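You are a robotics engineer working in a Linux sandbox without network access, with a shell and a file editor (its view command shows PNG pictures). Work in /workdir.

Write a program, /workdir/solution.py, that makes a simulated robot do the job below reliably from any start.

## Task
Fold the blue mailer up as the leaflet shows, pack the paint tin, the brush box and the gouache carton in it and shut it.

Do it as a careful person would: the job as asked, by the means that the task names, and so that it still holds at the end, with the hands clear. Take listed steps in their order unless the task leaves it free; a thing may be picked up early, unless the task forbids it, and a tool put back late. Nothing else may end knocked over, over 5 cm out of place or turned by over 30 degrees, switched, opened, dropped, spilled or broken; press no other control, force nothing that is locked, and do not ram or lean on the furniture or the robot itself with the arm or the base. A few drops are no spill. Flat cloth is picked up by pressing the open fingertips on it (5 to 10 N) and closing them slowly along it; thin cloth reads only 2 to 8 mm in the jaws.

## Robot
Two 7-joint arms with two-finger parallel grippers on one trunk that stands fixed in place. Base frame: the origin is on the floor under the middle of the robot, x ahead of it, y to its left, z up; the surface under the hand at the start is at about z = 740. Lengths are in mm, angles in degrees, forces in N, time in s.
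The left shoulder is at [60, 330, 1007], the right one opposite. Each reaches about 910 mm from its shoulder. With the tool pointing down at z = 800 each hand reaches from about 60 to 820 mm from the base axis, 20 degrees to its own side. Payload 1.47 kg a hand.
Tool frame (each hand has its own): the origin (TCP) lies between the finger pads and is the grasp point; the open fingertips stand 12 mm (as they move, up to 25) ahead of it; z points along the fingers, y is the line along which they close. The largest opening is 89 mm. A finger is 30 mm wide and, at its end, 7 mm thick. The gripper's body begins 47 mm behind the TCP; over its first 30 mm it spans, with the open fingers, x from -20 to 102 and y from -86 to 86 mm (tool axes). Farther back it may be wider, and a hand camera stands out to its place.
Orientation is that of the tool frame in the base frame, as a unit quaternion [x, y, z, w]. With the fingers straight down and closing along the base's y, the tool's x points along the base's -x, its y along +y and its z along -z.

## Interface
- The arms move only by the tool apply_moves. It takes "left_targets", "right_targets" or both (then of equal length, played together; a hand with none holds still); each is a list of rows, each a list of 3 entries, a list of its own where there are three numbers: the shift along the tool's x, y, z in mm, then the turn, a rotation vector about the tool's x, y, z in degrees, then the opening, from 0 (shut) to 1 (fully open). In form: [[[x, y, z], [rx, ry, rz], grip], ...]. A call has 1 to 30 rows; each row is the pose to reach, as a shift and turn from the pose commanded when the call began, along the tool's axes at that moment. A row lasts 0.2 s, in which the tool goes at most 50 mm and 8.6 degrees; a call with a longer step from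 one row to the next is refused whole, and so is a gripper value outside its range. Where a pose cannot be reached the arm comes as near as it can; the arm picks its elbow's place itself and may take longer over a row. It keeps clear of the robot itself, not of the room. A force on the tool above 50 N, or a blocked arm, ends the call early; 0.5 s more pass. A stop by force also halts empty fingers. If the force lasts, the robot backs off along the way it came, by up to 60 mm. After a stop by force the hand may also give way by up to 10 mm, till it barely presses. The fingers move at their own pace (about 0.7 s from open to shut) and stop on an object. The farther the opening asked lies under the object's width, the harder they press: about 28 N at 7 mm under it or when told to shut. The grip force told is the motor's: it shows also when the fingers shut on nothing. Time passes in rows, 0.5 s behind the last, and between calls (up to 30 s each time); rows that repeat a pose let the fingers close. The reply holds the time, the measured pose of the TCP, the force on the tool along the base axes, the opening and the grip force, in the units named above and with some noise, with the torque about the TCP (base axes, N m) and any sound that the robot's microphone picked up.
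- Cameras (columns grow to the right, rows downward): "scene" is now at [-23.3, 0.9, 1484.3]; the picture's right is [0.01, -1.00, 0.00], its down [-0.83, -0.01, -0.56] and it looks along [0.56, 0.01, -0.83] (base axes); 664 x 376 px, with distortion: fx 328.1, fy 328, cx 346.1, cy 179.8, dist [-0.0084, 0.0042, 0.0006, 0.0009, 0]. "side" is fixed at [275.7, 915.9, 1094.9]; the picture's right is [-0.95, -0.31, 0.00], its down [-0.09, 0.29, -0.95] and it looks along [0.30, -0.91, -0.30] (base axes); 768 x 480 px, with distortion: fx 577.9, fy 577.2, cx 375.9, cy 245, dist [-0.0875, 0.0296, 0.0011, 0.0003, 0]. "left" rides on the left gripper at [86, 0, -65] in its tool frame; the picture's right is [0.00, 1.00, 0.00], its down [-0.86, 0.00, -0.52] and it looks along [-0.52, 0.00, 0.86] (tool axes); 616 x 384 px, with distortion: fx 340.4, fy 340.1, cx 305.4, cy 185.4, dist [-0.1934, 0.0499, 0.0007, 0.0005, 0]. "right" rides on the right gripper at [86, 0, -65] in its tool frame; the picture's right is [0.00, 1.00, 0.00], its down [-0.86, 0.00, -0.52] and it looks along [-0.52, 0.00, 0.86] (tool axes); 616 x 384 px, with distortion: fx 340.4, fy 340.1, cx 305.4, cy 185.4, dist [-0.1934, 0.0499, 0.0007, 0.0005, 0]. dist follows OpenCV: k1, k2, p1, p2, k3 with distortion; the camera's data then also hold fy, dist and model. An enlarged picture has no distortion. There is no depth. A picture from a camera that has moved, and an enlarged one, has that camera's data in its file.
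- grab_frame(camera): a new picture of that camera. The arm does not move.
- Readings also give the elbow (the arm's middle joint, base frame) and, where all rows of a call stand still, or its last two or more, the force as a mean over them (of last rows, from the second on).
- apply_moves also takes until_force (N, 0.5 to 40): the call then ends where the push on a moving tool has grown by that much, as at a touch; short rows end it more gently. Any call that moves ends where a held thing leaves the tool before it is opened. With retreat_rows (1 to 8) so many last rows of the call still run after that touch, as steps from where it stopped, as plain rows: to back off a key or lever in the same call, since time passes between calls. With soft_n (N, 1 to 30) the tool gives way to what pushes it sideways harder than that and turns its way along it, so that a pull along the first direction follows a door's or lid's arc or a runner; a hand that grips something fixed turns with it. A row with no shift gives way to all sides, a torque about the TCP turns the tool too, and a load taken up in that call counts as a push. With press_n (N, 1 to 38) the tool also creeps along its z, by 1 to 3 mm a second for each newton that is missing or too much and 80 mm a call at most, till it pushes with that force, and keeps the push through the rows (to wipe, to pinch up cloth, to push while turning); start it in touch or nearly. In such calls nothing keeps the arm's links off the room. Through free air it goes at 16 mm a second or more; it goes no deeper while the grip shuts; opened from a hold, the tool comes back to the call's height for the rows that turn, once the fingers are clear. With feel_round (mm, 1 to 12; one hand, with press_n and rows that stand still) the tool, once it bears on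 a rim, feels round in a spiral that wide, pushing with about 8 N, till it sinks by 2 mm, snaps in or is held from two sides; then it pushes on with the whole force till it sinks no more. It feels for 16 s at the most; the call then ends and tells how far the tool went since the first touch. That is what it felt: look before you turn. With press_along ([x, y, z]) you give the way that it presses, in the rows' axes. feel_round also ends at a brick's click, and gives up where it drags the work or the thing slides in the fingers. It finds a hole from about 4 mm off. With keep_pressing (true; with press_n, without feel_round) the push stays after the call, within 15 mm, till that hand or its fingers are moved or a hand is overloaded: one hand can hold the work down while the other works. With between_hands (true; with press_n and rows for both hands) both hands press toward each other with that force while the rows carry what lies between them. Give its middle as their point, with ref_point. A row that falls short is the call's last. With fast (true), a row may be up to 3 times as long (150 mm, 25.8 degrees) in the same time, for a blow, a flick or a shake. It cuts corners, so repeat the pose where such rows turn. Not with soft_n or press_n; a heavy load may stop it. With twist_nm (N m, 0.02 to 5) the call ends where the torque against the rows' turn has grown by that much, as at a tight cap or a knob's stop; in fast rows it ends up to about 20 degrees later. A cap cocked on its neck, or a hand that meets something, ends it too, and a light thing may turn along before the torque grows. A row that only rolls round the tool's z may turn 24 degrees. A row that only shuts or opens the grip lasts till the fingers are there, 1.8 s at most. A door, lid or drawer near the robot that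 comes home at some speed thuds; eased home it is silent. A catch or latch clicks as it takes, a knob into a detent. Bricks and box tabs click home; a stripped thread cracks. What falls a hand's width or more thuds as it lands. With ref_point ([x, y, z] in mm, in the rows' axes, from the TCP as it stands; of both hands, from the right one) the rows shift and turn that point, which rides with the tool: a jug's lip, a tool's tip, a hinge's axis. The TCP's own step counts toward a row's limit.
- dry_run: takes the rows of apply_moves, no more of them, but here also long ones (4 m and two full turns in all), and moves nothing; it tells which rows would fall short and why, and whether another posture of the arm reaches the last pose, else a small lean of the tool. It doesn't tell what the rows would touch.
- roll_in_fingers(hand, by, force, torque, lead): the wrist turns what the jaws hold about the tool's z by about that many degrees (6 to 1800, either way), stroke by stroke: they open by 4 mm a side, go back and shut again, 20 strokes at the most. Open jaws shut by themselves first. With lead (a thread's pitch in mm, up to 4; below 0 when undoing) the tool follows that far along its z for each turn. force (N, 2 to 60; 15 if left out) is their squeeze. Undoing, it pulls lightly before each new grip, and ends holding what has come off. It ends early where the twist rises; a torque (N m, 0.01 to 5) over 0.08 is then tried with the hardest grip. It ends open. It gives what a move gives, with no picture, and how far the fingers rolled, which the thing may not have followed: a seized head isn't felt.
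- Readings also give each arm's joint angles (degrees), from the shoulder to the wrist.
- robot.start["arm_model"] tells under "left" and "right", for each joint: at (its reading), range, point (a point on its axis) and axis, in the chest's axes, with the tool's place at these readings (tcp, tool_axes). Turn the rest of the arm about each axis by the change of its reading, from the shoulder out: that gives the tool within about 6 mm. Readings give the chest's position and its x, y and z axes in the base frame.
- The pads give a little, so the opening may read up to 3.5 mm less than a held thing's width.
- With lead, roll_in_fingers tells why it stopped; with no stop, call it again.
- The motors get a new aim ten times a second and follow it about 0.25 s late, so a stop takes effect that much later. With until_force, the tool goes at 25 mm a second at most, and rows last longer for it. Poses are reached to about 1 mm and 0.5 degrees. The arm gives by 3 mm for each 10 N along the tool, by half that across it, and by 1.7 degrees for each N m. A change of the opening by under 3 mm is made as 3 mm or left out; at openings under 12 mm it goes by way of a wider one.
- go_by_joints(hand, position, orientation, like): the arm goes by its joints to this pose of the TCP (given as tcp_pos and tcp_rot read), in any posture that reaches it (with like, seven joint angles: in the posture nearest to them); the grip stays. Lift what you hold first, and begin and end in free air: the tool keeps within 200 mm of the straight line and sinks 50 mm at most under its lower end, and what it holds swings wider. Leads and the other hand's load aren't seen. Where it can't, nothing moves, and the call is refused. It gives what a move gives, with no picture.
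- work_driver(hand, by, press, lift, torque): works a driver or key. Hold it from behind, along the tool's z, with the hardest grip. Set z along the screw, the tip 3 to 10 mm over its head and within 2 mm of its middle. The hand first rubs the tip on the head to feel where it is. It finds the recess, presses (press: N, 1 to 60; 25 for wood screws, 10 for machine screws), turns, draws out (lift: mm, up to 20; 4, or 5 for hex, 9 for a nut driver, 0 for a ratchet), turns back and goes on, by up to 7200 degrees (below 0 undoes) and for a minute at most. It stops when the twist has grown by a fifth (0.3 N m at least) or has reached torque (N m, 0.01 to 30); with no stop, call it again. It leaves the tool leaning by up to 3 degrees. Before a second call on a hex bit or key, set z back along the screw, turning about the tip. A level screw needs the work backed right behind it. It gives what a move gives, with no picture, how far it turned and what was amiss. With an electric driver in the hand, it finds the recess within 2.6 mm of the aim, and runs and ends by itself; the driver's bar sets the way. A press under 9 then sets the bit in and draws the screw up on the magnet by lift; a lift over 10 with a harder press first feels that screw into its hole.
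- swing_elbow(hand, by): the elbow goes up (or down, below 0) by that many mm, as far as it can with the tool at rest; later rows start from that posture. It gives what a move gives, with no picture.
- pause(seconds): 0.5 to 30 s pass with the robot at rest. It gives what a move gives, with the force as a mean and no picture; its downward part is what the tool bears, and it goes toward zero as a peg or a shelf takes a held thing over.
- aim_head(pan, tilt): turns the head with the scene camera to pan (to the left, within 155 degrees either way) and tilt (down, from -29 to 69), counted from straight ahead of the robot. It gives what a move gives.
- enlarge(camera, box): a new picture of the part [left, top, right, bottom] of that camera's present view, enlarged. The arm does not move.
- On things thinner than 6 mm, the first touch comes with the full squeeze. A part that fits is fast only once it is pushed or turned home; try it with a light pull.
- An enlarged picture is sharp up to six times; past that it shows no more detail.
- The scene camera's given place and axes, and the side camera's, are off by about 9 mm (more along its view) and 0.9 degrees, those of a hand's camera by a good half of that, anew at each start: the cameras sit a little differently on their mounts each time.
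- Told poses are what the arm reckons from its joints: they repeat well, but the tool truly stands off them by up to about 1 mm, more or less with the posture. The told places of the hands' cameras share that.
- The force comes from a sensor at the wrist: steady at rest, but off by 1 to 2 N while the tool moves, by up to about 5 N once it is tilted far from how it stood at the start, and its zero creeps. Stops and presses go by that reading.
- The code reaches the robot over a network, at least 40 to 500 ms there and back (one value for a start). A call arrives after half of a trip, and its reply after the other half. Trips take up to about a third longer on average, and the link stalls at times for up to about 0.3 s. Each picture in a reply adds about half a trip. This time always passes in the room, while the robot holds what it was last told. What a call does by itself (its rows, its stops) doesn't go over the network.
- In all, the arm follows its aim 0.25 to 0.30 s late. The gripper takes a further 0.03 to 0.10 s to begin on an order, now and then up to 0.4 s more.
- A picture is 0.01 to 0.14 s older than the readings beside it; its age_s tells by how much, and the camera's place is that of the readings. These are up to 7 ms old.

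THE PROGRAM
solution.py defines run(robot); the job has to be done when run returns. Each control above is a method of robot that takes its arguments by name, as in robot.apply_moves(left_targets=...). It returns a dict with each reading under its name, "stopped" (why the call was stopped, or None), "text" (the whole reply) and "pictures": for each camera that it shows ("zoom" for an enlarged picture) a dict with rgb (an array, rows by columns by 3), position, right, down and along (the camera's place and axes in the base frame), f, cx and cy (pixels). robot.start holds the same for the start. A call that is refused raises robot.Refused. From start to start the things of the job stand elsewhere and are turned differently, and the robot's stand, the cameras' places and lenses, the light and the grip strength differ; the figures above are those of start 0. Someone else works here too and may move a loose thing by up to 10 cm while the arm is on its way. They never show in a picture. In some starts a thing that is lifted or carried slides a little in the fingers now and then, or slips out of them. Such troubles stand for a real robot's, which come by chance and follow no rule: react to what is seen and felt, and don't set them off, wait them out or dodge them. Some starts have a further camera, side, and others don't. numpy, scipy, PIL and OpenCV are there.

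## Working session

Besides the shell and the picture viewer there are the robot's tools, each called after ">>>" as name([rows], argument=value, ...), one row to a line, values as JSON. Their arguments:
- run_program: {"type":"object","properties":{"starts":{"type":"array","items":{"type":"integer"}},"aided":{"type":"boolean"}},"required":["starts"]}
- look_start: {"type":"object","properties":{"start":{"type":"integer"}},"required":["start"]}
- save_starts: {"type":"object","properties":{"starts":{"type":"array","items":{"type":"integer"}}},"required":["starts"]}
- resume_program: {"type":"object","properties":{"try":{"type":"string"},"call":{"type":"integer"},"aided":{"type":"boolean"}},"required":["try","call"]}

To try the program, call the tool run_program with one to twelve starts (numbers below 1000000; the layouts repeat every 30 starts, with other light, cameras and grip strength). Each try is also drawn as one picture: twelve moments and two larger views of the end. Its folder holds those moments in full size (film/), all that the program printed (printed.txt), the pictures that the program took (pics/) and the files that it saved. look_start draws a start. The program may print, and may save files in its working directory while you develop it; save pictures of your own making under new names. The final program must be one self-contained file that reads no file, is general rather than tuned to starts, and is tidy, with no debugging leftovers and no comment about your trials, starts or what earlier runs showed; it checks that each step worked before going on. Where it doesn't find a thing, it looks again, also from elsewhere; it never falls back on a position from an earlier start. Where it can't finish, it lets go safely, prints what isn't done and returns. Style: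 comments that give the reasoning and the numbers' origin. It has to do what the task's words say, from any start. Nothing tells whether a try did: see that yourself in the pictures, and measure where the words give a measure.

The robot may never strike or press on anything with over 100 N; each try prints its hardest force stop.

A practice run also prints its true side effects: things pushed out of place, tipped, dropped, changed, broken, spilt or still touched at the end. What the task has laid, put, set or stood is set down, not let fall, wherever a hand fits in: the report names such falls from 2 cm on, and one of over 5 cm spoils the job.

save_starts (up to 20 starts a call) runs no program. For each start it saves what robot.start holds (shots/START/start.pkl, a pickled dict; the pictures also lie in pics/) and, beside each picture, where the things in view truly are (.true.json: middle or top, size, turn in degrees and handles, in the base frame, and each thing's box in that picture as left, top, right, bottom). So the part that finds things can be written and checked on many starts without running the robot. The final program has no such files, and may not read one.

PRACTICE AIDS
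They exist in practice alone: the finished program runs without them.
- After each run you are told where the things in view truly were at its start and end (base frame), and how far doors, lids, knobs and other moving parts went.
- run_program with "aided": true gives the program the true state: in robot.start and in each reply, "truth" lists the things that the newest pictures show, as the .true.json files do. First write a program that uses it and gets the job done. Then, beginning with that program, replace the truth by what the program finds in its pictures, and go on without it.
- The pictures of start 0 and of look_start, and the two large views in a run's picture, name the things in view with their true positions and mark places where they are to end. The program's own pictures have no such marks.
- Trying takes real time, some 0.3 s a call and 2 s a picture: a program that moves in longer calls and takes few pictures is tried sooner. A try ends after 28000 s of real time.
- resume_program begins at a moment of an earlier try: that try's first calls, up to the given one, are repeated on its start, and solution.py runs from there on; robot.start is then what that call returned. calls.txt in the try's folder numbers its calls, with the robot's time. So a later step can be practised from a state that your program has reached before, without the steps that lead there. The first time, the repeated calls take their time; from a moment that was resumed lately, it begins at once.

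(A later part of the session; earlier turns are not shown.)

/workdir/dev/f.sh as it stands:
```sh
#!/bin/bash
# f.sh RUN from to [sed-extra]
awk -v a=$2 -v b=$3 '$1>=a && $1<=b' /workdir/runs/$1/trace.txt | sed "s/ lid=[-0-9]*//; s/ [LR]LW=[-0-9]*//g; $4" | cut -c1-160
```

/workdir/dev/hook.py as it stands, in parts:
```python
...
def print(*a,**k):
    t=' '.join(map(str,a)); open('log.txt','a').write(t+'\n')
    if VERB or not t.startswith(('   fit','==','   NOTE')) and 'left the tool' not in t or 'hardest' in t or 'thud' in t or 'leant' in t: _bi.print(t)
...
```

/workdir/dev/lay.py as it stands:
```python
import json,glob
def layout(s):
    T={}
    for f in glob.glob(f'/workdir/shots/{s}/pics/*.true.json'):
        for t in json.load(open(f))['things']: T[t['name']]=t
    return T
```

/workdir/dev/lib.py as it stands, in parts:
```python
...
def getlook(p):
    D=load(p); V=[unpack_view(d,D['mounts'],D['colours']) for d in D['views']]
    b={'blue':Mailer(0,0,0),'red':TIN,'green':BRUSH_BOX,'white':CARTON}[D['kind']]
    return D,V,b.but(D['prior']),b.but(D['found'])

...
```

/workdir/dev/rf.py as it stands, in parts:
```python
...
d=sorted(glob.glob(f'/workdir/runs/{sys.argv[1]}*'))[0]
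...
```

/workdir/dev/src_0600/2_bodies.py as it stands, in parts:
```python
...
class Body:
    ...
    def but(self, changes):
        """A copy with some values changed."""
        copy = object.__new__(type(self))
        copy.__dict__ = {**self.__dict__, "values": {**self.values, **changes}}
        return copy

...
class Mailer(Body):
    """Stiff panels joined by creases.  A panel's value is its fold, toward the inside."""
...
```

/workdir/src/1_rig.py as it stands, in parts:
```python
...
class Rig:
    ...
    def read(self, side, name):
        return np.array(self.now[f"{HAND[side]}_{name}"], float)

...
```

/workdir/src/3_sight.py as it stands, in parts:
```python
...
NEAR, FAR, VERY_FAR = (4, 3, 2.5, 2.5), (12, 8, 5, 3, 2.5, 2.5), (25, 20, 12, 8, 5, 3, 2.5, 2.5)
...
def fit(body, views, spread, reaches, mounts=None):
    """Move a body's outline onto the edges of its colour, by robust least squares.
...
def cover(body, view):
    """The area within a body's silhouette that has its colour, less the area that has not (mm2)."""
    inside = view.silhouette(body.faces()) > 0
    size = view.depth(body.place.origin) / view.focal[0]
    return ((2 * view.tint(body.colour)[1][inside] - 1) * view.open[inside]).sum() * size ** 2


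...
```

```bash
cd /workdir; dev/f.sh 079_start24 126 156; echo; dev/f.sh 079_start6 155 171; echo; dev/f.sh 079_start23 136 152
```

```text
128 apply 320s |l -68,-63,48 F0,-1,1 g3 | BW=82 FW=88 LBE=79 LFE=81 RBE=79 RFE=84 @0,-1,3 -0 t1
129 go_by 324s |l -68,-63,48 F-0,-0,1 g3 | BW=82 FW=88 LBE=79 LFE=81 RBE=79 RFE=84 @0,-1,3 -0 t1
130 go_by 327s |l -68,-63,48 F0,-0,1 g3 |r 279,-15,85 F1,1,0 g0 | BW=82 FW=88 LBE=79 LFE=81 RFE=84 @0,-1,3 -0 t1
131 apply 328s |l -72,-63,51 F1,-1,1 g3 |r 274,-16,7 F1,1,-0 g0 | BW=82 FW=88 LBE=79 LFE=81 LOW=5 @-1,-1,11 -0 t5
132 apply 330s |l -72,-63,51 F0,-0,1 g3 |r 236,-16,7 F1,1,-0 g0 | BW=82 FW=88 LBE=79 LFE=81 LOW=5 RBE=79 RFE=84 @-1,-1,11 -0 t5
133 apply 331s |l -68,-63,47 F-1,-0,1 g3 |r 237,-15,7 F1,1,-1 g0 | BW=82 FW=88 LBE=79 LFE=81 RBE=79 RFE=84 RIW=4 ROW=8 RWT=4 @-1,-1,3 -0 t1
134 apply 335s |l -68,-62,48 F-1,-0,1 g3 |r 108,-15,125 F2,1,-0 g0 | FW=88 LBE=79 LFE=81 RBE=88 RFE=89 RIW=6 ROW=85 RWT=6 @-1,-1,3 -0 t1
135 apply 339s |l -68,-62,47 F0,0,-1 g3 |r 96,-15,69 F-0,-0,1 g75 | BW=80 FW=88 LBE=79 LFE=81 RBE=91 RFE=89 RIW=21 ROW=88 RWT=71 @-0,0,3 -0 t1
136 apply 341s |l -68,-62,47 F0,-0,-0 g3 |r 98,-15,25 F-1,-0,1 g75 | BW=80 FW=88 LBE=79 LFE=81 RBE=89 RFE=89 RIW=75 ROW=88 RWT=66 @-0,0,3 -0 t1
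137 apply 343s |l -66,-62,48 F4,0,2 g3 |r 98,-16,25 F-4,-1,-1 g20 | BW=81 FW=88 LBE=79 LFE=81 RBE=89 RFE=90 RIW=108 ROW=89 RWT=61 @2,-0,3 -0 t1
138 apply 345s |l -66,-63,47 F1,-1,0 g3 |r 98,-25,22 F-1,1,-0 g18 | BW=82 FW=89 LBE=79 LFE=81 RBE=90 RFE=90 RIW=111 ROW=90 RWT=60 @2,-3,2 -1 t1
139 apply 347s |l -66,-63,47 F2,-1,0 g3 |r 98,-35,19 F-2,1,-1 g18 | BW=82 FW=89 LBE=79 LFE=81 RBE=90 RFE=90 RIW=113 ROW=90 RWT=59 @2,-3,3 -1 t1
140 apply 350s |l -68,-63,48 F-3,-2,1 g3 |r 100,-34,18 F2,2,-0 g10 | BW=82 FW=89 LBE=79 LFE=81 RBE=90 RFE=90 RIW=119 ROW=90 RWT=60 @-0,-3,3 -1 t1
141 apply 352s |l -68,-63,47 F-4,-2,-1 g3 |r 99,-34,16 F5,1,5 g10 | BW=82 FW=89 LBE=79 LFE=81 RBE=90 RFE=90 RIW=119 ROW=90 RWT=61 @-0,-2,3 -1 t1
142 apply 353s |l -69,-63,47 F-4,-1,-1 g3 |r 99,-34,14 F6,1,8 g10 | BW=82 FW=89 LBE=79 LFE=81 RBE=90 RFE=90 RIW=118 ROW=90 RWT=61 @-0,-2,3 -1 t1
143 apply 355s |l -69,-63,47 F-5,-1,-1 g3 |r 99,-34,14 F9,0,14 g10 | BW=83 FW=89 LBE=79 LFE=81 RBE=90 RFE=90 RIW=115 ROW=90 RWT=64 @-1,-2,3 -1 t1
144 apply 356s |l -69,-63,47 F-5,-1,-2 g3 |r 98,-34,13 F12,-0,18 g10 | BW=83 FW=89 LBE=79 LFE=81 RBE=90 RFE=90 RIW=112 ROW=90 RWT=67 @-1,-2,3 -1 t1
145 apply 358s |l -69,-63,48 F-2,-0,0 g3 |r 98,-33,14 F2,0,1 g10 | BW=83 FW=89 LBE=79 LFE=81 RBE=90 RFE=90 RIW=112 ROW=90 RWT=68 @-1,-2,3 -1 t1
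146 apply 361s |l -70,-64,48 F-2,-1,0 g3 |r 97,-33,13 F2,0,1 g10 | BW=83 FW=89 LBE=79 LFE=81 RBE=90 RFE=90 RIW=109 ROW=90 RWT=71 @-3,-2,3 -1 t1
147 apply 364s |l -71,-63,48 F-2,-0,0 g3 |r 96,-33,12 F2,1,1 g10 | BW=84 FW=89 LBE=79 LFE=81 RBE=90 RFE=90 RIW=104 ROW=90 RWT=76 @-4,-2,3 -1 t1
148 apply 367s |l -72,-63,49 F-3,-1,1 g3 |r 95,-33,11 F9,0,22 g10 | BW=84 FW=89 LBE=79 LFE=81 RBE=90 RFE=90 RIW=99 ROW=90 RWT=80 @-5,-2,4 -1 t1
149 apply 368s |l -72,-63,49 F-1,-1,-0 g3 |r 95,-33,12 F2,1,1 g10 | BW=88 FW=89 LBE=79 LFE=81 RBE=90 RFE=90 RIW=99 ROW=90 RWT=81 @-5,-2,4 -1 t1
150 apply 370s |l -70,-64,49 F3,-1,1 g3 |r 98,-35,14 F-4,0,-2 g10 | BW=88 FW=89 LBE=79 LFE=81 RBE=90 RFE=90 RIW=99 ROW=90 RWT=81 @-2,-4,3 -1 t1
151 apply 372s |l -72,-63,49 F1,-0,0 g3 |r 98,-35,14 F-2,-0,-2 g16 | BW=88 FW=89 LBE=79 LFE=81 RBE=90 RFE=90 RIW=100 ROW=90 RWT=80 @-4,-2,4 -1 t1
152 apply 374s |l -73,-64,48 F-4,1,-4 g3 |r 92,-33,10 F15,-3,31 g16 | BW=88 FW=89 LBE=79 LFE=81 RBE=90 RFE=90 RIW=89 ROW=90 RWT=92 @-6,-2,3 -0 t1
153 apply 376s |l -71,-63,48 F2,-1,-2 g3 |r 103,-36,6 F-2,0,2 g27 | BW=88 FW=89 LBE=79 LFE=81 RBE=90 RFE=90 RIW=88 ROW=90 RWT=91 @-3,-3,3 -1 t1
154 apply 378s |l -49,-61,54 F6,-3,4 g3 |r 136,-47,112 F-6,2,-4 g28 | FW=89 LBE=79 LFE=62 LOW=8 LWT=4 RBE=90 RFE=90 RIW=93 ROW=90 RWT=87 @49,-7,34 -5 t14
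155 apply 379s |l -49,-61,54 F6,-3,4 g3 |r 136,-47,112 F-6,2,-4 g28 | FW=89 LBE=79 LFE=62 LOW=8 LWT=4 RBE=90 RFE=90 RIW=93 ROW=90 RWT=87 @49,-8,34 -5 t14
156 apply 381s |l -51,-61,54 F0,0,3 g3 |r 136,-47,222 F-0,0,-1 g26 | BW=88 FW=89 LBE=79 LFE=62 LIW=2 LOW=8 LWT=4 RFE=90 ROW=90 RWT=87 @46,-5,35 -4 t14

155 apply 340s |l -66,-66,48 F2,0,1 g3 |r 98,-15,25 F-1,0,-0 g18 | BW=83 FW=88 LBE=82 LFE=80 RBE=90 RFE=90 RIW=106 ROW=90 RWT=68 @0,-4,4 0 t2
156 apply 341s |l -66,-66,48 F2,-1,0 g3 |r 98,-35,18 F-1,0,1 g18 | BW=83 FW=88 LBE=82 LFE=80 RBE=90 RFE=90 RIW=110 ROW=90 RWT=65 @-1,-5,4 0 t2
157 apply 345s |l -66,-66,48 F1,-0,0 g3 |r 99,-35,19 F0,0,0 g9 | BW=83 FW=88 LBE=82 LFE=80 RBE=90 RFE=90 RIW=117 ROW=90 RWT=63 @-1,-5,4 0 t2
158 apply 346s |l -67,-66,47 F-1,0,-3 g3 |r 98,-35,16 F3,-0,6 g9 | BW=83 FW=89 LBE=82 LFE=80 RBE=90 RFE=90 RIW=117 ROW=90 RWT=63 @-2,-4,3 0 t1
159 apply 347s |l -67,-66,47 F-1,0,-4 g3 |r 98,-35,15 F5,-1,10 g9 | BW=83 FW=89 LBE=82 LFE=80 RBE=90 RFE=90 RIW=116 ROW=90 RWT=64 @-2,-4,3 0 t1
160 apply 349s |l -67,-66,47 F-2,1,-4 g3 |r 97,-35,14 F7,-1,15 g9 | BW=83 FW=89 LBE=82 LFE=80 RBE=90 RFE=90 RIW=113 ROW=90 RWT=67 @-2,-4,4 0 t1
161 apply 350s |l -68,-66,47 F-3,1,-3 g3 |r 97,-35,13 F8,-2,20 g9 | BW=83 FW=89 LBE=82 LFE=80 RBE=90 RFE=90 RIW=110 ROW=90 RWT=70 @-3,-4,4 0 t1
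162 apply 351s |l -68,-66,47 F-3,1,-3 g3 |r 96,-34,12 F11,-2,25 g10 | BW=83 FW=89 LBE=82 LFE=80 RBE=90 RFE=90 RIW=105 ROW=90 RWT=74 @-3,-4,4 0 t1
163 apply 352s |l -68,-66,48 F-4,1,-4 g3 |r 96,-34,12 F16,-3,30 g10 | BW=84 FW=89 LBE=82 LFE=80 RBE=90 RFE=90 RIW=100 ROW=90 RWT=80 @-4,-4,4 0 t1
164 apply 354s |l -68,-66,48 F-0,0,-0 g3 |r 96,-34,12 F2,-0,3 g10 | BW=88 FW=89 LBE=82 LFE=80 RBE=90 RFE=90 RIW=99 ROW=90 RWT=81 @-4,-4,4 0 t1
165 apply 356s |l -67,-66,48 F3,1,1 g3 |r 98,-35,14 F-2,-0,-0 g10 | BW=88 FW=89 LBE=82 LFE=80 RBE=90 RFE=90 RIW=99 ROW=90 RWT=81 @-2,-4,4 0 t1
166 apply 357s |l -68,-66,48 F1,0,0 g3 |r 98,-35,14 F0,-0,1 g16 | BW=88 FW=89 LBE=82 LFE=80 RBE=90 RFE=90 RIW=99 ROW=90 RWT=80 @-3,-4,4 0 t1
167 apply 359s |l -69,-66,47 F-3,1,-4 g3 |r 93,-33,10 F13,-3,31 g16 | BW=88 FW=89 LBE=82 LFE=80 RBE=90 RFE=90 RIW=88 ROW=90 RWT=92 @-5,-4,4 0 t1
168 apply 361s |l -67,-66,48 F3,-1,-2 g3 |r 103,-36,6 F-1,1,3 g28 | BW=88 FW=90 LBE=82 LFE=80 RBE=90 RFE=90 RIW=88 ROW=90 RWT=91 @-1,-5,4 -1 t1
169 apply 362s |l -49,-64,52 F41,-4,18 g4 |r 138,-50,114 F-41,5,-17 g34 | FW=90 LBE=81 LFE=69 LOW=8 LWT=4 RBE=90 RFE=90 RIW=91 ROW=90 RWT=88 @48,-11,34 -5 t14
170 go_by 364s |l -43,-60,56 F4,0,2 g3 |r 144,-44,118 F0,0,1 g28 | FW=89 LBE=81 LFE=45 LOW=4 LWT=3 RBE=90 RFE=90 RIW=92 ROW=90 RWT=88 @52,-4,34 -4 t11
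171 apply 365s |l -46,-63,53 F1,-0,-0 g3 |r 142,-46,117 F0,0,0 g27 | FW=89 LBE=81 LFE=50 LOW=5 LWT=3 RBE=90 RFE=90 RIW=92 ROW=90 RWT=88 @49,-6,29 -3 t11

136 apply 328s |l -66,-62,47 F-0,0,-0 g3 |r 96,-15,69 F-0,0,2 g75 | BW=82 FW=89 LBE=80 LFE=81 RBE=90 RFE=90 RIW=32 ROW=90 RWT=59 @1,-1,3 -0 t1
137 apply 330s |l -65,-62,47 F0,0,-0 g3 |r 98,-15,25 F-1,1,1 g75 | BW=83 FW=89 LBE=80 LFE=81 RBE=89 RFE=90 RIW=59 ROW=89 RWT=80 @2,-2,3 -0 t1
138 apply 332s |l -65,-62,48 F2,0,1 g3 |r 98,-15,25 F-3,0,-0 g19 | BW=83 FW=88 LBE=80 LFE=81 RBE=89 RFE=90 RIW=89 ROW=89 RWT=80 @3,-2,3 -0 t1
139 apply 334s |l -66,-63,47 F0,-1,-0 g3 |r 98,-26,22 F-1,1,1 g19 | BW=83 FW=89 LBE=80 LFE=81 RBE=89 RFE=90 RIW=92 ROW=89 RWT=78 @2,-4,3 -1 t1
140 apply 335s |l -65,-63,46 F-0,-1,-1 g3 |r 98,-33,20 F-1,2,3 g19 | BW=83 FW=90 LBE=80 LFE=81 RBE=89 RFE=90 RIW=94 ROW=89 RWT=77 @3,-5,2 -1 t1
141 apply 339s |l -67,-64,47 F-4,-2,-1 g3 |r 100,-33,18 F4,2,2 g10 | BW=83 FW=90 LBE=80 LFE=81 RBE=90 RFE=90 RIW=111 ROW=90 RWT=69 @0,-4,3 -1 t1
142 apply 341s |l -68,-64,47 F-5,-2,-2 g3 |r 99,-32,18 F8,1,10 g10 | BW=83 FW=90 LBE=80 LFE=81 RBE=90 RFE=90 RIW=111 ROW=90 RWT=69 @-1,-4,3 -1 t1
143 apply 342s |l -68,-64,47 F-6,-1,-2 g3 |r 99,-32,18 F11,1,17 g10 | BW=83 FW=90 LBE=80 LFE=81 RBE=90 RFE=90 RIW=111 ROW=90 RWT=69 @-1,-4,3 -1 t1
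144 apply 344s |l -68,-64,47 F-6,-2,-2 g3 |r 99,-32,18 F14,1,21 g10 | BW=83 FW=90 LBE=80 LFE=81 RBE=90 RFE=90 RIW=110 ROW=90 RWT=70 @-1,-4,3 -1 t1
145 apply 346s |l -68,-64,47 F-6,-2,-1 g3 |r 98,-31,12 F10,1,18 g10 | BW=84 FW=90 LBE=80 LFE=81 RBE=90 RFE=90 RIW=100 ROW=90 RWT=80 @-2,-4,3 -0 t1
146 apply 347s |l -66,-64,47 F-3,-2,0 g3 |r 101,-33,13 F2,2,-1 g10 | BW=88 FW=90 LBE=80 LFE=81 RBE=90 RFE=90 RIW=100 ROW=90 RWT=80 @1,-4,3 -1 t1
147 apply 349s |l -65,-63,47 F-0,0,-0 g3 |r 99,-34,15 F-0,0,-0 g16 | BW=88 FW=90 LBE=80 LFE=81 RBE=90 RFE=90 RIW=100 ROW=90 RWT=80 @2,-4,3 -0 t1
148 apply 351s |l -67,-63,46 F-4,1,-2 g3 |r 96,-33,10 F15,-3,32 g17 | BW=88 FW=90 LBE=80 LFE=81 RBE=90 RFE=90 RIW=90 ROW=90 RWT=90 @0,-4,3 -0 t1
149 apply 353s |l -65,-63,47 F-0,0,-0 g3 |r 101,-35,5 F0,1,0 g27 | BW=88 FW=90 LBE=80 LFE=81 RBE=90 RFE=90 RIW=87 ROW=90 RWT=92 @2,-3,3 -1 t1
150 apply 355s |l -65,-63,47 F-0,0,0 g3 |r 151,-53,116 F-0,0,-0 g28 | FW=90 LBE=80 LFE=81 RBE=90 RFE=90 RIW=87 ROW=90 RWT=92 @2,-4,3 -1 t1
151 go_by 357s |l -65,-63,47 F-0,0,0 g3 | BW=88 FW=90 LBE=80 LFE=81 RFE=90 RIW=87 @2,-4,3 -1 t1
```

```bash
cd /workdir; dev/f.sh 079_start15 114 136; echo; dev/f.sh 079_start15 172 190; echo;  dev/f.sh 079_start23 128 138; dev/f.sh 079_start23 160 172
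```

```text
116 apply 283s |l -68,-62,48 F-0,-0,0 g3 | BW=83 FW=88 LBE=81 LFE=81 RBE=82 RFE=81 @-0,-1,3 -1 t1
117 go_by 287s |l -68,-62,48 F-0,-0,0 g3 |r 279,-15,85 F-0,-1,1 g0 | BW=83 FW=88 LBE=80 LFE=81 RFE=81 @-0,-1,3 -1 t1
118 apply 289s |l -72,-62,51 F-0,0,0 g3 |r 274,-15,7 F-1,-0,1 g0 | BW=82 FW=87 LBE=80 LFE=81 RFE=81 @-5,-0,4 -1 t2
119 apply 291s |l -72,-62,50 F0,-0,-0 g3 |r 236,-15,7 F-1,-1,3 g0 | BW=82 FW=87 LBE=80 LFE=81 RBE=82 RFE=81 @-5,-0,4 -1 t2
120 apply 292s |l -69,-61,50 F-2,-1,4 g3 |r 237,-15,7 F-0,-0,1 g0 | BW=82 FW=90 LBE=80 LFE=81 RBE=82 RFE=81 @-3,0,4 -1 t1
121 apply 296s |l -68,-61,50 F-1,-0,3 g3 |r 108,-15,125 F-0,-0,0 g0 | BW=82 FW=90 LBE=80 LFE=81 RBE=82 RFE=81 @-2,1,4 -1 t1
122 apply 300s |l -68,-61,49 F-1,-0,3 g3 |r 96,-15,68 F-0,0,0 g75 | BW=82 FW=90 LBE=80 LFE=81 RBE=82 RFE=81 @-2,1,4 -1 t1
123 apply 302s |l -68,-61,49 F-1,-0,3 g3 |r 99,-15,25 F-0,0,0 g75 | BW=82 FW=90 LBE=80 LFE=81 RBE=82 RFE=81 @-2,1,4 -1 t1
124 apply 305s |l -68,-61,49 F-1,-0,3 g3 |r 99,-15,25 F-0,0,0 g18 | BW=82 FW=90 LBE=80 LFE=81 RBE=82 RFE=83 @-1,-0,3 -1 t1
125 apply 306s |l -68,-61,49 F-2,-0,3 g3 |r 99,-35,18 F-0,-0,0 g18 | BW=82 FW=90 LBE=80 LFE=81 RBE=82 RFE=82 @-1,-0,3 -1 t1
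126 apply 309s |l -68,-61,49 F-1,-0,3 g3 |r 100,-35,18 F-0,-0,0 g8 | BW=82 FW=89 LBE=80 LFE=81 RBE=82 RFE=88 @-1,-0,3 -1 t1
127 apply 312s |l -68,-61,49 F-1,0,3 g3 |r 99,-35,12 F0,0,0 g8 | BW=82 FW=90 LBE=80 LFE=81 RBE=82 RFE=88 @-1,-0,3 -1 t1
128 apply 313s |l -68,-61,49 F-1,0,3 g3 |r 99,-35,8 F0,-0,0 g8 | BW=82 FW=90 LBE=80 LFE=81 RBE=82 RFE=88 @-1,-0,3 -1 t1
129 apply 315s |l -68,-61,49 F-1,0,3 g3 |r 99,-35,6 F2,-0,4 g8 | BW=82 FW=90 LBE=80 LFE=81 RBE=82 RFE=88 @-1,-0,3 -1 t1
130 apply 316s |l -68,-61,49 F-2,0,2 g3 |r 98,-35,6 F5,-1,10 g8 | BW=82 FW=90 LBE=80 LFE=81 RBE=82 RFE=89 @-1,-0,3 -1 t1
131 apply 317s |l -68,-61,49 F-2,0,2 g3 |r 98,-35,5 F6,-1,14 g9 | BW=82 FW=90 LBE=80 LFE=81 RBE=82 RFE=89 @-1,-0,3 -1 t1
132 apply 319s |l -68,-62,49 F-3,0,2 g3 |r 98,-35,5 F10,-2,21 g10 | BW=82 FW=90 LBE=80 LFE=81 RBE=82 RFE=89 @-1,-0,3 -1 t1
133 apply 320s |l -68,-62,49 F-3,0,3 g3 |r 97,-35,5 F14,-3,27 g10 | BW=82 FW=90 LBE=80 LFE=81 RBE=82 RFE=89 @-2,-1,3 -1 t1
134 apply 322s |l -68,-62,49 F-3,0,3 g3 |r 97,-35,5 F15,-3,32 g10 | BW=82 FW=90 LBE=80 LFE=81 RBE=82 RFE=89 @-2,-1,3 0 t1
135 apply 324s |l -68,-61,50 F-4,-1,4 g3 |r 96,-35,5 F19,-3,39 g10 | BW=82 FW=90 LBE=80 LFE=81 RBE=82 RFE=89 ROW=2 @-3,0,4 0 t1
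136 apply 326s |l -67,-62,48 F-0,0,0 g3 |r 99,-35,15 F0,-0,0 g8 | BW=82 FW=89 LBE=80 LFE=81 RBE=82 RFE=89 @-0,-1,3 -1 t1

172 apply 382s |l -69,-77,44 F-0,-0,-0 g60 | BW=82 FW=60 LBE=80 LFE=81 RBE=82 RFE=81 @-1,-1,1 -1
173 apply 383s |l -72,-95,133 F-0,-0,-0 g60 | BW=82 FW=60 LBE=80 LFE=81 RBE=82 RFE=81 @-1,-1,1 -1
174 go_by 387s | BW=82 FW=60 LBE=80 LFE=81 @-1,-1,1 -1
176 go_by 391s |l -68,-93,131 F-0,-1,-0 g60 | BW=82 FW=60 LBE=80 LFE=81 RBE=82 RFE=81 @-1,1,1 -1
177 apply 392s |l -68,-92,91 F-0,-0,-0 g60 | BW=82 FW=60 LBE=80 LFE=81 RBE=82 RFE=81 @-1,1,1 -1
179 apply 394s |l -68,-75,42 F-0,-0,0 g60 | BW=82 FW=60 LBE=80 LFE=81 RBE=82 RFE=81 @-1,1,1 -1
180 apply 396s |l -68,-75,43 F-1,-1,0 g3 | BW=81 FW=71 LBE=80 LFE=81 RBE=82 RFE=81 @-1,1,2 -0
181 apply 400s |l -69,-61,47 F-0,0,0 g3 | BW=81 FW=88 LBE=80 LFE=81 RBE=82 RFE=81 @-1,-1,3 -1 t1
184 apply 403s |l -68,-62,48 F-0,0,0 g3 | BW=81 FW=88 LBE=80 LFE=81 RBE=82 RFE=81 @-0,-1,3 -0 t1
185 go_by 407s |l -68,-62,48 F-0,-0,0 g3 |r 279,-15,85 F-1,-0,1 g0 | BW=81 FW=88 LBE=80 LFE=81 RFE=81 @-0,-1,3 -0 t1
186 apply 409s |l -72,-62,51 F0,0,0 g3 |r 274,-15,7 F-1,-0,1 g0 | BW=81 FW=88 LBE=80 LFE=81 LOW=5 RFE=81 @-1,-1,12 -0 t5
187 apply 410s |l -72,-63,51 F0,0,0 g3 |r 236,-15,7 F-0,-0,1 g0 | BW=81 FW=88 LBE=80 LFE=81 LOW=5 RBE=82 RFE=81 @-1,-1,12 -0 t5
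188 apply 411s |l -68,-63,48 F-2,-1,0 g3 |r 236,-15,7 F1,-1,0 g0 | BW=81 FW=88 LBE=80 LFE=81 RBE=82 RFE=81 RIW=4 ROW=8 RWT=4 @-1,-1,3 -0 t1
189 apply 415s |l -68,-62,48 F-1,-1,0 g3 |r 109,-15,125 F0,-0,1 g0 | FW=88 LBE=80 LFE=81 RBE=88 RFE=89 RIW=6 ROW=84 RWT=6 @-0,-1,3 -0 t1
190 apply 419s |l -68,-62,47 F-0,-0,-1 g3 |r 96,-15,69 F-0,0,2 g75 | BW=82 FW=89 LBE=80 LFE=81 RBE=90 RFE=89 RIW=16 ROW=88 RWT=71 @-0,-1,2 -0 t1

129 apply 308s |l -66,-63,48 F-0,-0,1 g3 | BW=82 FW=88 LBE=80 LFE=81 RBE=82 RFE=81 @1,-1,3 -0 t1
130 go_by 313s |l -66,-63,48 F-0,-0,1 g3 | BW=82 FW=88 LBE=80 LFE=81 RBE=82 RFE=81 @2,-2,3 -0 t1
131 go_by 315s |l -66,-63,48 F-0,0,1 g3 |r 279,-15,85 F-0,0,0 g0 | BW=82 FW=88 LBE=80 LFE=81 RFE=81 @2,-2,3 -0 t1
132 apply 317s |l -70,-62,51 F0,-0,1 g3 |r 274,-15,7 F-0,1,-0 g0 | BW=82 FW=88 LBE=80 LFE=81 LOW=5 RFE=81 @0,-1,12 -0 t5
133 apply 318s |l -70,-62,51 F0,-0,1 g3 |r 236,-15,7 F-0,1,0 g0 | BW=82 FW=88 LBE=80 LFE=81 LOW=5 RBE=82 RFE=81 @0,-1,12 -0 t5
134 apply 320s |l -66,-62,47 F-2,0,1 g3 |r 236,-15,7 F1,1,-1 g0 | BW=82 FW=89 LBE=80 LFE=81 RBE=82 RFE=81 RIW=4 ROW=8 RWT=4 @0,-1,3 -0 t1
135 apply 324s |l -65,-62,48 F-1,0,1 g3 |r 109,-15,125 F1,0,-0 g0 | FW=89 LBE=80 LFE=81 RBE=89 RFE=89 RIW=6 ROW=85 RWT=6 @2,-2,3 -0 t1
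136 apply 328s |l -66,-62,47 F-0,0,-0 g3 |r 96,-15,69 F-0,0,2 g75 | BW=82 FW=89 LBE=80 LFE=81 RBE=90 RFE=90 RIW=32 ROW=90 RWT=59 @1,-1,3 -0 t1
137 apply 330s |l -65,-62,47 F0,0,-0 g3 |r 98,-15,25 F-1,1,1 g75 | BW=83 FW=89 LBE=80 LFE=81 RBE=89 RFE=90 RIW=59 ROW=89 RWT=80 @2,-2,3 -0 t1
138 apply 332s |l -65,-62,48 F2,0,1 g3 |r 98,-15,25 F-3,0,-0 g19 | BW=83 FW=88 LBE=80 LFE=81 RBE=89 RFE=90 RIW=89 ROW=89 RWT=80 @3,-2,3 -0 t1
160 go_by 375s |r 68,-60,138 F0,0,-0 g28 | BW=88 FW=90 LFE=81 RBE=90 RFE=90 RIW=87 ROW=90 RWT=92 @1,-1,1 -1
161 apply 377s |r 68,-61,96 F-0,0,0 g60 | BW=88 FW=90 LFE=81 RBE=90 RFE=90 RIW=87 ROW=90 RWT=92 @1,-1,1 -1
163 apply 379s |r 69,-62,44 F-0,-0,0 g60 | BW=88 FW=90 LBE=80 LFE=81 RBE=90 RFE=90 RIW=87 ROW=90 RWT=92 @2,-1,1 -1
164 apply 381s |r 69,-62,44 F0,0,0 g3 | BW=88 FW=90 LBE=80 LFE=81 RBE=90 RFE=90 RIW=87 ROW=90 RWT=92 @1,-0,2 -0
165 apply 384s |r 70,-61,48 F-0,0,-1 g3 | BW=88 FW=89 LBE=80 LFE=81 RBE=90 RFE=90 RIW=87 ROW=90 RWT=92 @3,1,4 -0 t1
168 apply 388s |r 69,-64,48 F-0,0,-1 g3 | BW=88 FW=89 LBE=80 LFE=81 RBE=90 RFE=90 RIW=87 ROW=90 RWT=92 @3,-2,4 -1 t1
169 go_by 393s |l -279,-15,85 F1,0,0 g0 |r 69,-64,48 F-0,0,-1 g3 | BW=88 FW=89 RBE=90 RFE=90 RIW=87 ROW=90 RWT=92 @3,-2,3 -1 t1
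170 apply 395s |l -275,-15,8 F1,0,-0 g0 |r 74,-63,51 F-0,0,-1 g3 | BW=88 FW=89 RBE=90 RFE=90 RIW=87 ROW=90 RWT=92 @4,-2,13 -1 t5
171 apply 397s |l -237,-15,7 F1,0,-0 g0 |r 74,-63,50 F-1,1,-1 g3 | BW=88 FW=89 LFE=81 RBE=90 RFE=90 RIW=87 ROW=90 RWT=92 @4,-2,12 -1 t5
172 apply 398s |l -237,-15,7 F1,0,-0 g0 |r 70,-64,48 F-0,0,-0 g3 | BW=88 FW=89 LFE=81 LIW=3 LOW=7 LWT=4 RBE=90 RFE=90 RIW=87 ROW=90 RWT=92 @3,-2,4 -1 t1
```

```bash
cd /workdir; cat > dev/t26.py <<'E'
import glob,re,numpy as np
P=[]
for f in sorted(glob.glob('/workdir/runs/07[3-9]*/log.txt')):
    L=[re.match(r'   fit (\d+) s([\d.]+) c(-?\d+) \(.*?\) e\((-?\d+),(-?\d+),(-?\d+)\)(.*)',l) for l in open(f)]
    L=[m for m in L if m]
    for a,b in zip(L,L[1:]):
        if a[1]==b[1] and 'old' not in a[7][:6]:
            g=lambda m:(float(m[2]),float(m[3]),np.hypot(float(m[4]),float(m[5]))+abs(float(m[6])),m[7])
            P.append((f.split('/')[-2],a[1],g(a),g(b)))
print(len(P))
for k in (0,0.03,0.06,0.1,0.2,0.5,100):
    e=[max(p[2:],key=lambda x:x[1]*(1+k*x[0]))[2] for p in P]
    print(k,np.mean(e).round(2),np.sort(e)[-12:].round(0))
print('near',np.mean([p[2][2] for p in P]),'far',np.mean([p[3][2] for p in P]))
for p in P:
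    if abs(p[2][2]-p[3][2])>2.2 or abs(p[2][0]-p[3][0])>0.1: print(p[0],p[1],p[2][:2],round(p[2][2]),'|',p[3][:2],round(p[3][2]),p[2][3][:50],'|',p[3][3][:50])
E
python3 dev/t26.py
```

```text
305
0 3.92 [  6.   7.   8.   8.   8.   9.  10.  10.  18.  20.  26. 338.]
0.03 3.89 [  6.   7.   8.   8.   8.   9.  10.  10.  18.  20.  26. 338.]
0.06 3.87 [  6.   6.   8.   8.   8.   9.  10.  10.  18.  20.  26. 338.]
0.1 3.87 [  6.   6.   8.   8.   8.   9.  10.  10.  18.  20.  26. 338.]
0.2 3.87 [  6.   6.   8.   8.   8.   9.  10.  10.  18.  20.  26. 338.]
0.5 3.87 [  6.   6.   8.   8.   8.   9.  10.  10.  18.  20.  26. 338.]
100 3.87 [  6.   6.   8.   8.   8.   9.  10.  10.  18.  20.  26. 338.]
near 4.046817401094468 far 3.8998392788333844
076_start2 75 (0.83, 333.0) 1 | (0.95, 355.0) 1  | 
076_start3 243 (0.17, 71.0) 17 | (0.93, 130.0) 4  RWT=87/80 RIW=93/99 |  RWT=87/80 RIW=93/99
076_start4 46 (0.94, 774.0) 1 | (0.76, 780.0) 7  front=67/56 |  front=67/56
079_start24 86 (0.84, 328.0) 2 | (0.98, 351.0) 2  | 
079_start24 162 (0.19, 477.0) 31 | (0.36, 515.0) 18  front=61/87 back=81/88 LFE=80/65 |  front=65/87 LFE=80/65 LOW=-6/0
079_start24 165 (0.18, 472.0) 34 | (0.35, 513.0) 20  front=60/87 back=81/88 LFE=80/65 |  front=65/87 LFE=80/65 LOW=-6/0
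079_start4 46 (0.97, 775.0) 1 | (0.77, 778.0) 6  | 
079_start4 63 (0.7, 194.0) 8 | (0.8, 195.0) 10  back=-7/0 ROW=-7/0 |  back=-8/0 ROW=-7/0
079_start6 103 (0.8, 327.0) 2 | (0.95, 352.0) 2  RBE=-20/-30 |  RBE=-20/-30
079_start6 178 (0.14, 490.0) 40 | (0.29, 526.0) 26  front=59/88 LFE=80/64 |  front=64/88 back=81/89 LFE=80/64
079_start6 180 (0.53, 544.0) 1 | (0.73, 573.0) 1  front=58/88 LFE=80/64 |  front=69/88 LFE=80/64
079_start6 194 (0.65, 573.0) 6 | (0.73, 574.0) 1  front=64/88 LFE=80/64 |  front=68/88 LFE=80/64
```

```bash
cd /workdir; cat > dev/t27.py <<'E'
exec(open('/workdir/dev/lib.py').read())
TN={'front':'front wall','back':'back wall','flap':'tuck flap','left wing':'left lid wing','right wing':'right lid wing'}
fs=sorted(glob.glob('/workdir/runs/079*/look_*.pkl'))
R=[]
for f in fs[int(sys.argv[1])::2]:
    D,V,p,fo=getlook(f)
    if D['kind']!='blue' or len(V)>1 or 'front' not in D['spread']: continue
    T=D['truth']; m=T['blue mailer']
    if m['at']<D['n']-1 or (m['tilt'] or 0)>3: continue
    flat=[n for n in Mailer.CUT if n!='base' and abs(T.get(TN.get(n,n),{'now':0})['now'])<1.5 and D['spread'][n]==4]
    if len(flat)<5: continue
    p0=p.but({n:0 for n in flat}); row=[]
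    for b,s in ((p,4),(p0,4),(p0,1.5),(p0,None)):
        sp={k:(v if k not in flat else s) for k,v in D['spread'].items()}; sp={k:v for k,v in sp.items() if v}
        r=max((fit(b,V,sp,re_) for re_ in (NEAR,FAR)),key=lambda r:cover(r.body,V[0])*(1+0.2*r.support))
        row+=[r.support,r.body['x']-m['centre'][0],r.body['y']-m['centre'][1]]
    R.append(row); print(f[18:],' '.join(f'{x:5.2f}' if i%3==0 else f'{x:4.1f}' for i,x in enumerate(row)),flush=True)
E
export OMP_NUM_THREADS=1; (timeout 500 python3 dev/t27.py 0 > /tmp/a0 &  timeout 500 python3 dev/t27.py 1 > /tmp/a1; wait); sort /tmp/a0 /tmp/a1 | cut -c1-120
```

```text
start15/look_018.pkl  1.00  0.8 -0.0  1.00  0.8 -0.0  1.00  0.7  0.0  1.00  1.0  0.1
start15/look_024.pkl  1.00  0.7 -0.1  1.00  0.8 -0.0  1.00  0.8  0.1  1.00  0.9  0.2
start15/look_042.pkl  1.00  0.5 -0.8  1.00  0.4 -0.7  1.00  0.4 -0.7  1.00  0.8 -0.6
start15/look_043.pkl  1.00  0.4 -0.7  1.00  0.4 -0.6  1.00  0.4 -0.6  1.00  0.8 -0.5
start15/look_046.pkl  1.00  0.5 -0.5  1.00  0.5 -0.4  1.00  0.5 -0.5  1.00  1.0 -0.4
start15/look_050.pkl  0.96  0.9  0.5  0.96  1.0  0.5  0.96  0.8  0.1  0.96  0.8  0.1
start15/look_051.pkl  0.93  0.9  0.4  0.93  0.8  0.4  0.95  0.7  0.2  0.95  0.7  0.1
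start15/look_070.pkl  0.90  1.8 -1.2  0.82  1.9 -1.4  0.84  1.8 -1.4  0.88  1.5 -1.4
start15/look_074.pkl  0.98  1.7 -0.1  0.98  1.4 -0.1  0.99  1.2 -0.1  0.97  1.1 -0.4
start15/look_087.pkl  0.99  1.1 -0.3  0.99  0.8 -0.3  0.99  0.6 -0.3  0.99  0.3 -0.3
start15/look_089.pkl  0.99 -0.3  0.3  0.99 -0.6  0.5  0.99 -0.7  0.5  0.98 -0.9  0.4
start15/look_094.pkl  0.89 -0.4  0.0  0.92 -0.7  0.1  0.93 -0.7  0.2  0.93 -0.8  0.2
start15/look_097.pkl  0.89 -0.3 -0.1  0.92 -0.8  0.2  0.92 -0.9  0.3  0.92 -0.9  0.3
start15/look_101.pkl  0.90  0.9 -1.1  0.92  1.1 -0.5  0.92  1.0 -0.4  0.92  0.8 -0.6
start15/look_114.pkl  0.93  0.5 -0.7  0.98  0.5 -0.3  0.98  0.4 -0.2  0.97 -0.8 -0.0
start15/look_115.pkl  0.94  0.7 -0.4  0.94  0.8 -0.3  0.95  0.8 -0.3  0.95  0.8 -0.3
start15/look_170.pkl  0.73  1.4 -1.7  0.71  1.4 -1.7  0.72  1.4 -1.7  0.72  1.4 -1.7
start15/look_175.pkl  0.80 -1.5 -0.0  0.97 -1.6  0.1  0.97 -1.6  0.2  0.97 -1.6  0.2
start15/look_178.pkl  0.75 -1.4 -0.0  0.95 -1.5  0.0  0.96 -1.6  0.1  0.96 -1.6  0.2
start15/look_182.pkl  0.72  0.5 -1.4  0.98  0.6 -0.5  0.97  0.5 -0.5  0.98  0.1 -0.6
start15/look_183.pkl  0.95  0.8 -0.7  0.95  0.9 -0.7  0.95  0.9 -0.6  0.96  0.9 -0.7
start15/look_207.pkl  0.93  1.1  0.3  0.93  1.1  0.3  0.95  1.2  0.4  0.96  1.2  0.4
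start15/look_209.pkl  0.96  2.1  0.5  0.95  2.1  0.4  0.95  2.1  0.4  0.96  2.1  0.4
start15/look_214.pkl  0.99  0.6  0.1  0.98  0.6  0.1  0.99  0.0  0.3  0.98 -0.6  0.6
start15/look_217.pkl  0.98  0.7  0.3  0.99  0.6  0.3  0.99  0.6  0.3  0.99  0.6  0.3
start15/look_221.pkl  0.94  2.4  1.3  0.95  2.1  1.4  0.93  1.9  1.4  0.93  2.2  1.6
start23/look_018.pkl  1.00  1.9  0.0  1.00  1.9  0.0  1.00  1.7 -0.1  1.00  1.9 -0.0
start23/look_024.pkl  1.00  1.9 -0.2  1.00  1.9 -0.2  1.00  2.0 -0.2  1.00  2.2 -0.2
start23/look_028.pkl  1.00  1.0 -0.2  1.00  0.9 -0.1  1.00  0.8 -0.1  1.00  0.9 -0.2
start23/look_033.pkl  1.00  0.7 -0.2  1.00  0.6 -0.2  1.00  0.9 -0.2  1.00  1.1 -0.2
start23/look_053.pkl  0.02 -173.1 212.1  0.02 -173.3 212.5  0.02 -172.7 212.7  0.02 -174.5 212.0
start23/look_055.pkl  1.00  1.4  4.3  1.00  1.1  4.1  1.00  1.1  4.2  1.00  1.1  4.4
start23/look_056.pkl  0.99  1.4  4.2  0.99  1.2  4.1  0.99  1.2  4.2  0.99  1.1  4.3
start23/look_059.pkl  1.00  1.2  4.1  1.00  1.1  4.1  1.00  1.1  4.1  1.00  1.3  4.3
start23/look_063.pkl  0.98  3.0  2.7  0.97  2.8  2.9  0.98  2.9  2.5  1.00  2.2  1.5
start23/look_064.pkl  0.95  2.9  2.6  0.95  2.8  2.6  0.96  2.9  2.2  0.95  3.0  1.6
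start23/look_083.pkl  0.84  5.0  0.2  0.85  4.9  0.1  0.86  4.9  0.1  0.87  4.7  0.0
start23/look_087.pkl  0.99  3.4  1.4  0.98  3.2  1.5  0.96  3.1  1.5  0.85  3.3  0.9
start23/look_100.pkl  0.97  2.4  0.8  0.95  2.3  0.9  0.96  1.9  0.8  0.95  1.6  0.7
start23/look_102.pkl  0.94  1.5  1.0  0.94  1.3  1.1  0.95  1.0  0.8  0.84  0.7  0.1
start23/look_107.pkl  0.96 -0.1  0.9  0.96 -0.4  1.1  0.96 -0.3  1.3  0.96 -0.3  1.3
start23/look_110.pkl  0.97  0.2  0.9  0.96 -0.1  1.1  0.95 -0.2  1.2  0.96  0.2  1.2
start23/look_114.pkl  0.95  2.0  0.5  0.95  2.0  0.6  0.95  2.1  0.6  0.95  2.0  0.6
start23/look_127.pkl  0.96  1.6  0.8  0.95  1.6  1.0  0.95  1.6  1.0  0.95  1.5  1.0
start23/look_128.pkl  0.96  1.5  0.8  0.95  1.5  0.8  0.95  1.6  0.9  0.94  1.6  0.9
start23/look_152.pkl  0.95  2.0  0.6  0.93  2.1  0.7  0.93  2.1  0.7  0.94  2.1  0.7
start23/look_154.pkl  0.96  2.7  0.7  0.95  2.7  0.7  0.97  2.7  0.7  0.97  2.7  0.7
start23/look_159.pkl  0.98  1.4  0.5  0.98  1.0  0.5  0.98  0.6  0.7  0.98  0.7  0.9
start23/look_162.pkl  0.99  1.6  1.1  0.97  1.4  1.1  0.97  1.4  1.1  0.96  1.5  1.1
start23/look_166.pkl  0.94  3.1  1.8  0.96  3.0  1.9  0.94  2.9  1.9  0.97  3.0  2.0
start24/look_018.pkl  1.00 -0.2 -0.9  1.00 -0.2 -0.9  1.00 -0.2 -0.9  1.00  0.1 -0.8
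start24/look_023.pkl  1.00 -0.3 -1.1  1.00 -0.1 -1.1  1.00  0.0 -1.0  1.00  0.3 -0.9
start24/look_027.pkl  1.00 -1.4 -0.1  1.00 -1.3 -0.1  1.00 -1.2 -0.1  1.00 -0.9 -0.0
start24/look_032.pkl  1.00 -1.4 -0.2  1.00 -1.0  0.0  1.00 -0.7  0.2  1.00 -0.5  0.2
start24/look_054.pkl  1.00 -1.2  0.0  1.00 -1.3 -0.0  1.00 -1.2 -0.1  1.00 -0.8  0.0
start24/look_055.pkl  1.00 -1.4 -0.2  1.00 -1.4 -0.2  1.00 -1.3 -0.2  1.00 -1.0 -0.1
start24/look_058.pkl  1.00 -1.5 -0.2  1.00 -1.5 -0.3  1.00 -1.4 -0.3  1.00 -0.6 -0.3
start24/look_062.pkl  0.99  0.2  0.8  0.99  0.3  0.7  0.98  0.2  0.3  0.98  0.1  0.0
start24/look_063.pkl  0.96  0.4  0.8  0.97  0.4  0.7  0.98  0.3  0.4  0.98  0.3  0.2
start24/look_082.pkl  0.89  0.8  0.1  0.89  0.8 -0.0  0.88  0.7 -0.0  0.89  0.5 -0.1
start24/look_086.pkl  0.98  0.9  0.3  0.98  0.8  0.3  0.98  0.2 -0.1  0.95 -0.3 -0.4
start24/look_099.pkl  0.97  0.9  0.1  0.98  0.3 -0.1  0.95 -0.1 -0.2  0.95 -0.3 -0.4
start24/look_101.pkl  0.95  0.0  0.8  0.96 -0.1  0.9  0.96 -0.6  0.5  0.91 -1.1 -0.1
start24/look_106.pkl  0.99 -0.6  0.3  0.98 -0.9  0.3  0.98 -1.1  0.3  0.98 -1.3  0.2
start24/look_109.pkl  0.99 -0.6  0.2  0.99 -0.9  0.3  0.99 -1.1  0.3  0.98 -1.0  0.3
start24/look_113.pkl  0.96  0.7 -0.0  0.97  0.7 -0.0  0.97  0.6 -0.0  0.98  0.4 -0.1
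start24/look_126.pkl  0.95  0.8 -0.2  0.98  0.5 -0.0  0.98 -0.0  0.1  0.98 -0.6  0.2
start24/look_127.pkl  0.95  0.7 -0.2  0.95  0.7 -0.2  0.96  0.7 -0.2  0.98  0.7 -0.2
start24/look_162.pkl  0.36 11.4 12.9  0.36 11.5 13.4  0.30 10.5 16.5  0.44  6.3 16.4
start24/look_164.pkl  0.57 -0.4 -0.3  0.55 -0.7  0.1  0.55 -1.0  0.5  0.53 -0.9  1.1
start24/look_165.pkl  0.35 12.7 14.0  0.35 12.8 14.4  0.29 10.8 17.7  0.43  6.7 16.7
start24/look_167.pkl  0.57 -0.4 -0.1  0.56 -0.7  0.1  0.55 -1.0  0.5  0.53 -0.9  1.0
start4/look_019.pkl  1.00 -0.5 -1.1  1.00 -0.5 -1.1  1.00 -0.6 -1.2  1.00 -0.3 -1.1
start4/look_025.pkl  1.00 -0.3 -1.1  1.00 -0.2 -1.1  1.00 -0.1 -1.1  1.00  0.1 -1.1
start4/look_045.pkl  0.97 -0.5 -1.0  0.97 -0.5 -1.0  0.98 -0.6 -1.0  0.97 -0.5 -1.0
start4/look_046.pkl  0.97 -0.5 -1.0  0.97 -0.6 -1.0  0.97 -0.7 -1.0  0.95 -0.6 -1.0
start4/look_049.pkl  0.77  6.9  5.0  0.69  7.2  5.8  0.55  8.0 -0.8  0.57  7.8 -0.6
start4/look_053.pkl  0.83  8.0  0.2  0.75  6.5 -0.6  0.97 -0.5 -1.0  0.97 -0.5 -1.0
start4/look_056.pkl  0.78  7.9  6.0  0.65  7.2  5.7  0.54  8.0 -0.7  0.55  7.8 -0.7
start4/look_060.pkl  0.81  8.4  1.0  0.72  6.5 -0.6  0.96 -0.5 -0.9  0.96 -0.4 -1.0
start4/look_063.pkl  0.80  8.0  6.2  0.67  7.5  6.1  0.55  8.0 -0.9  0.56  7.8 -0.7
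start6/look_019.pkl  0.98  0.8 -1.5  0.98  0.8 -1.5  0.99  0.6 -1.6  1.00  0.8 -1.6
start6/look_025.pkl  0.99  0.8 -1.4  0.99  0.9 -1.4  1.00  1.2 -1.3  1.00  1.5 -1.5
start6/look_044.pkl  0.98  0.9 -1.5  0.98  0.8 -1.5  0.98  0.7 -1.7  0.99  0.9 -1.7
start6/look_045.pkl  0.98  1.1 -1.5  0.99  1.0 -1.5  0.99  0.9 -1.6  1.00  1.0 -1.7
start6/look_051.pkl  0.99  1.0 -1.6  1.00  1.2 -1.5  1.00  1.5 -1.4  1.00  1.7 -1.6
start6/look_071.pkl  1.00  1.5 -1.5  0.99  1.5 -1.6  0.95  1.0 -1.6  0.93  0.9 -1.8
start6/look_072.pkl  1.00  1.8 -1.6  0.99  1.6 -1.6  0.96  1.1 -1.7  0.90  0.8 -1.9
start6/look_075.pkl  0.98  1.4 -0.7  0.97  1.1 -1.0  0.91  0.9 -1.8  0.93  1.3 -2.2
start6/look_079.pkl  0.97  2.2 -1.1  0.97  2.1 -1.3  0.97  2.0 -1.5  0.98  1.8 -1.6
start6/look_080.pkl  0.95  2.4 -1.3  0.96  2.4 -1.3  0.97  2.2 -1.4  0.98  2.2 -1.6
start6/look_099.pkl  0.87  3.3 -1.7  0.85  3.3 -1.8  0.83  3.2 -1.9  0.90  3.1 -2.1
start6/look_103.pkl  0.95  2.4 -0.6  0.95  2.1 -0.6  0.95  2.0 -0.6  0.92  2.1 -0.4
start6/look_116.pkl  0.95  2.6 -0.7  0.94  2.5 -0.6  0.95  2.1 -0.6  0.95  1.8 -0.7
start6/look_118.pkl  0.95  2.5 -1.5  0.95  2.4 -1.3  0.95  2.2 -1.4  0.94  1.9 -1.5
start6/look_123.pkl  0.92  1.8 -1.8  0.92  1.4 -1.8  0.92  1.4 -1.7  0.92  1.2 -1.8
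start6/look_126.pkl  0.89  1.7 -1.8  0.89  1.3 -1.7  0.89  1.3 -1.7  0.90  1.4 -1.7
start6/look_130.pkl  0.92  4.0 -1.9  0.92  4.0 -1.8  0.92  4.0 -1.7  0.91  3.8 -1.8
start6/look_144.pkl  0.95  3.8 -2.2  0.95  3.4 -2.1  0.95  2.8 -2.1  0.95  2.9 -2.1
start6/look_145.pkl  0.93  4.1 -2.3  0.93  4.1 -2.3  0.94  4.0 -2.3  0.94  4.1 -2.3
start6/look_178.pkl  0.29 16.0 19.9  0.30 15.2 18.3  0.41  8.2 15.3  0.44  7.3 13.8
start6/look_180.pkl  0.73  1.0 -1.2  0.73  0.9 -1.2  0.73  0.8 -1.1  0.73  0.9 -0.8
start6/look_183.pkl  0.70  0.7 -0.9  0.70  0.7 -0.9  0.70  0.6 -0.9  0.70  0.6 -0.9
start6/look_187.pkl  0.64  4.7 -1.5  0.64  4.7 -1.5  0.65  4.8 -1.3  0.64  4.9 -1.1
start6/look_189.pkl  0.66  4.0 -2.7  0.66  4.0 -2.8  0.65  4.0 -2.6  0.64  4.1 -2.5
start6/look_194.pkl  0.73  1.0 -1.0  0.73  1.0 -0.9  0.74  0.9 -0.5  0.74  0.9 -0.6
start6/look_197.pkl  0.71  0.6 -0.8  0.70  0.6 -0.6  0.71  0.6 -0.5  0.70  0.6 -0.5
start6/look_201.pkl  0.66  4.4 -3.0  0.65  4.4 -3.1  0.66  4.5 -2.8  0.65  4.6 -2.8
start6/look_203.pkl  0.65  4.5 -3.1  0.66  4.5 -3.2  0.67  4.6 -2.9  0.65  4.7 -2.8
```

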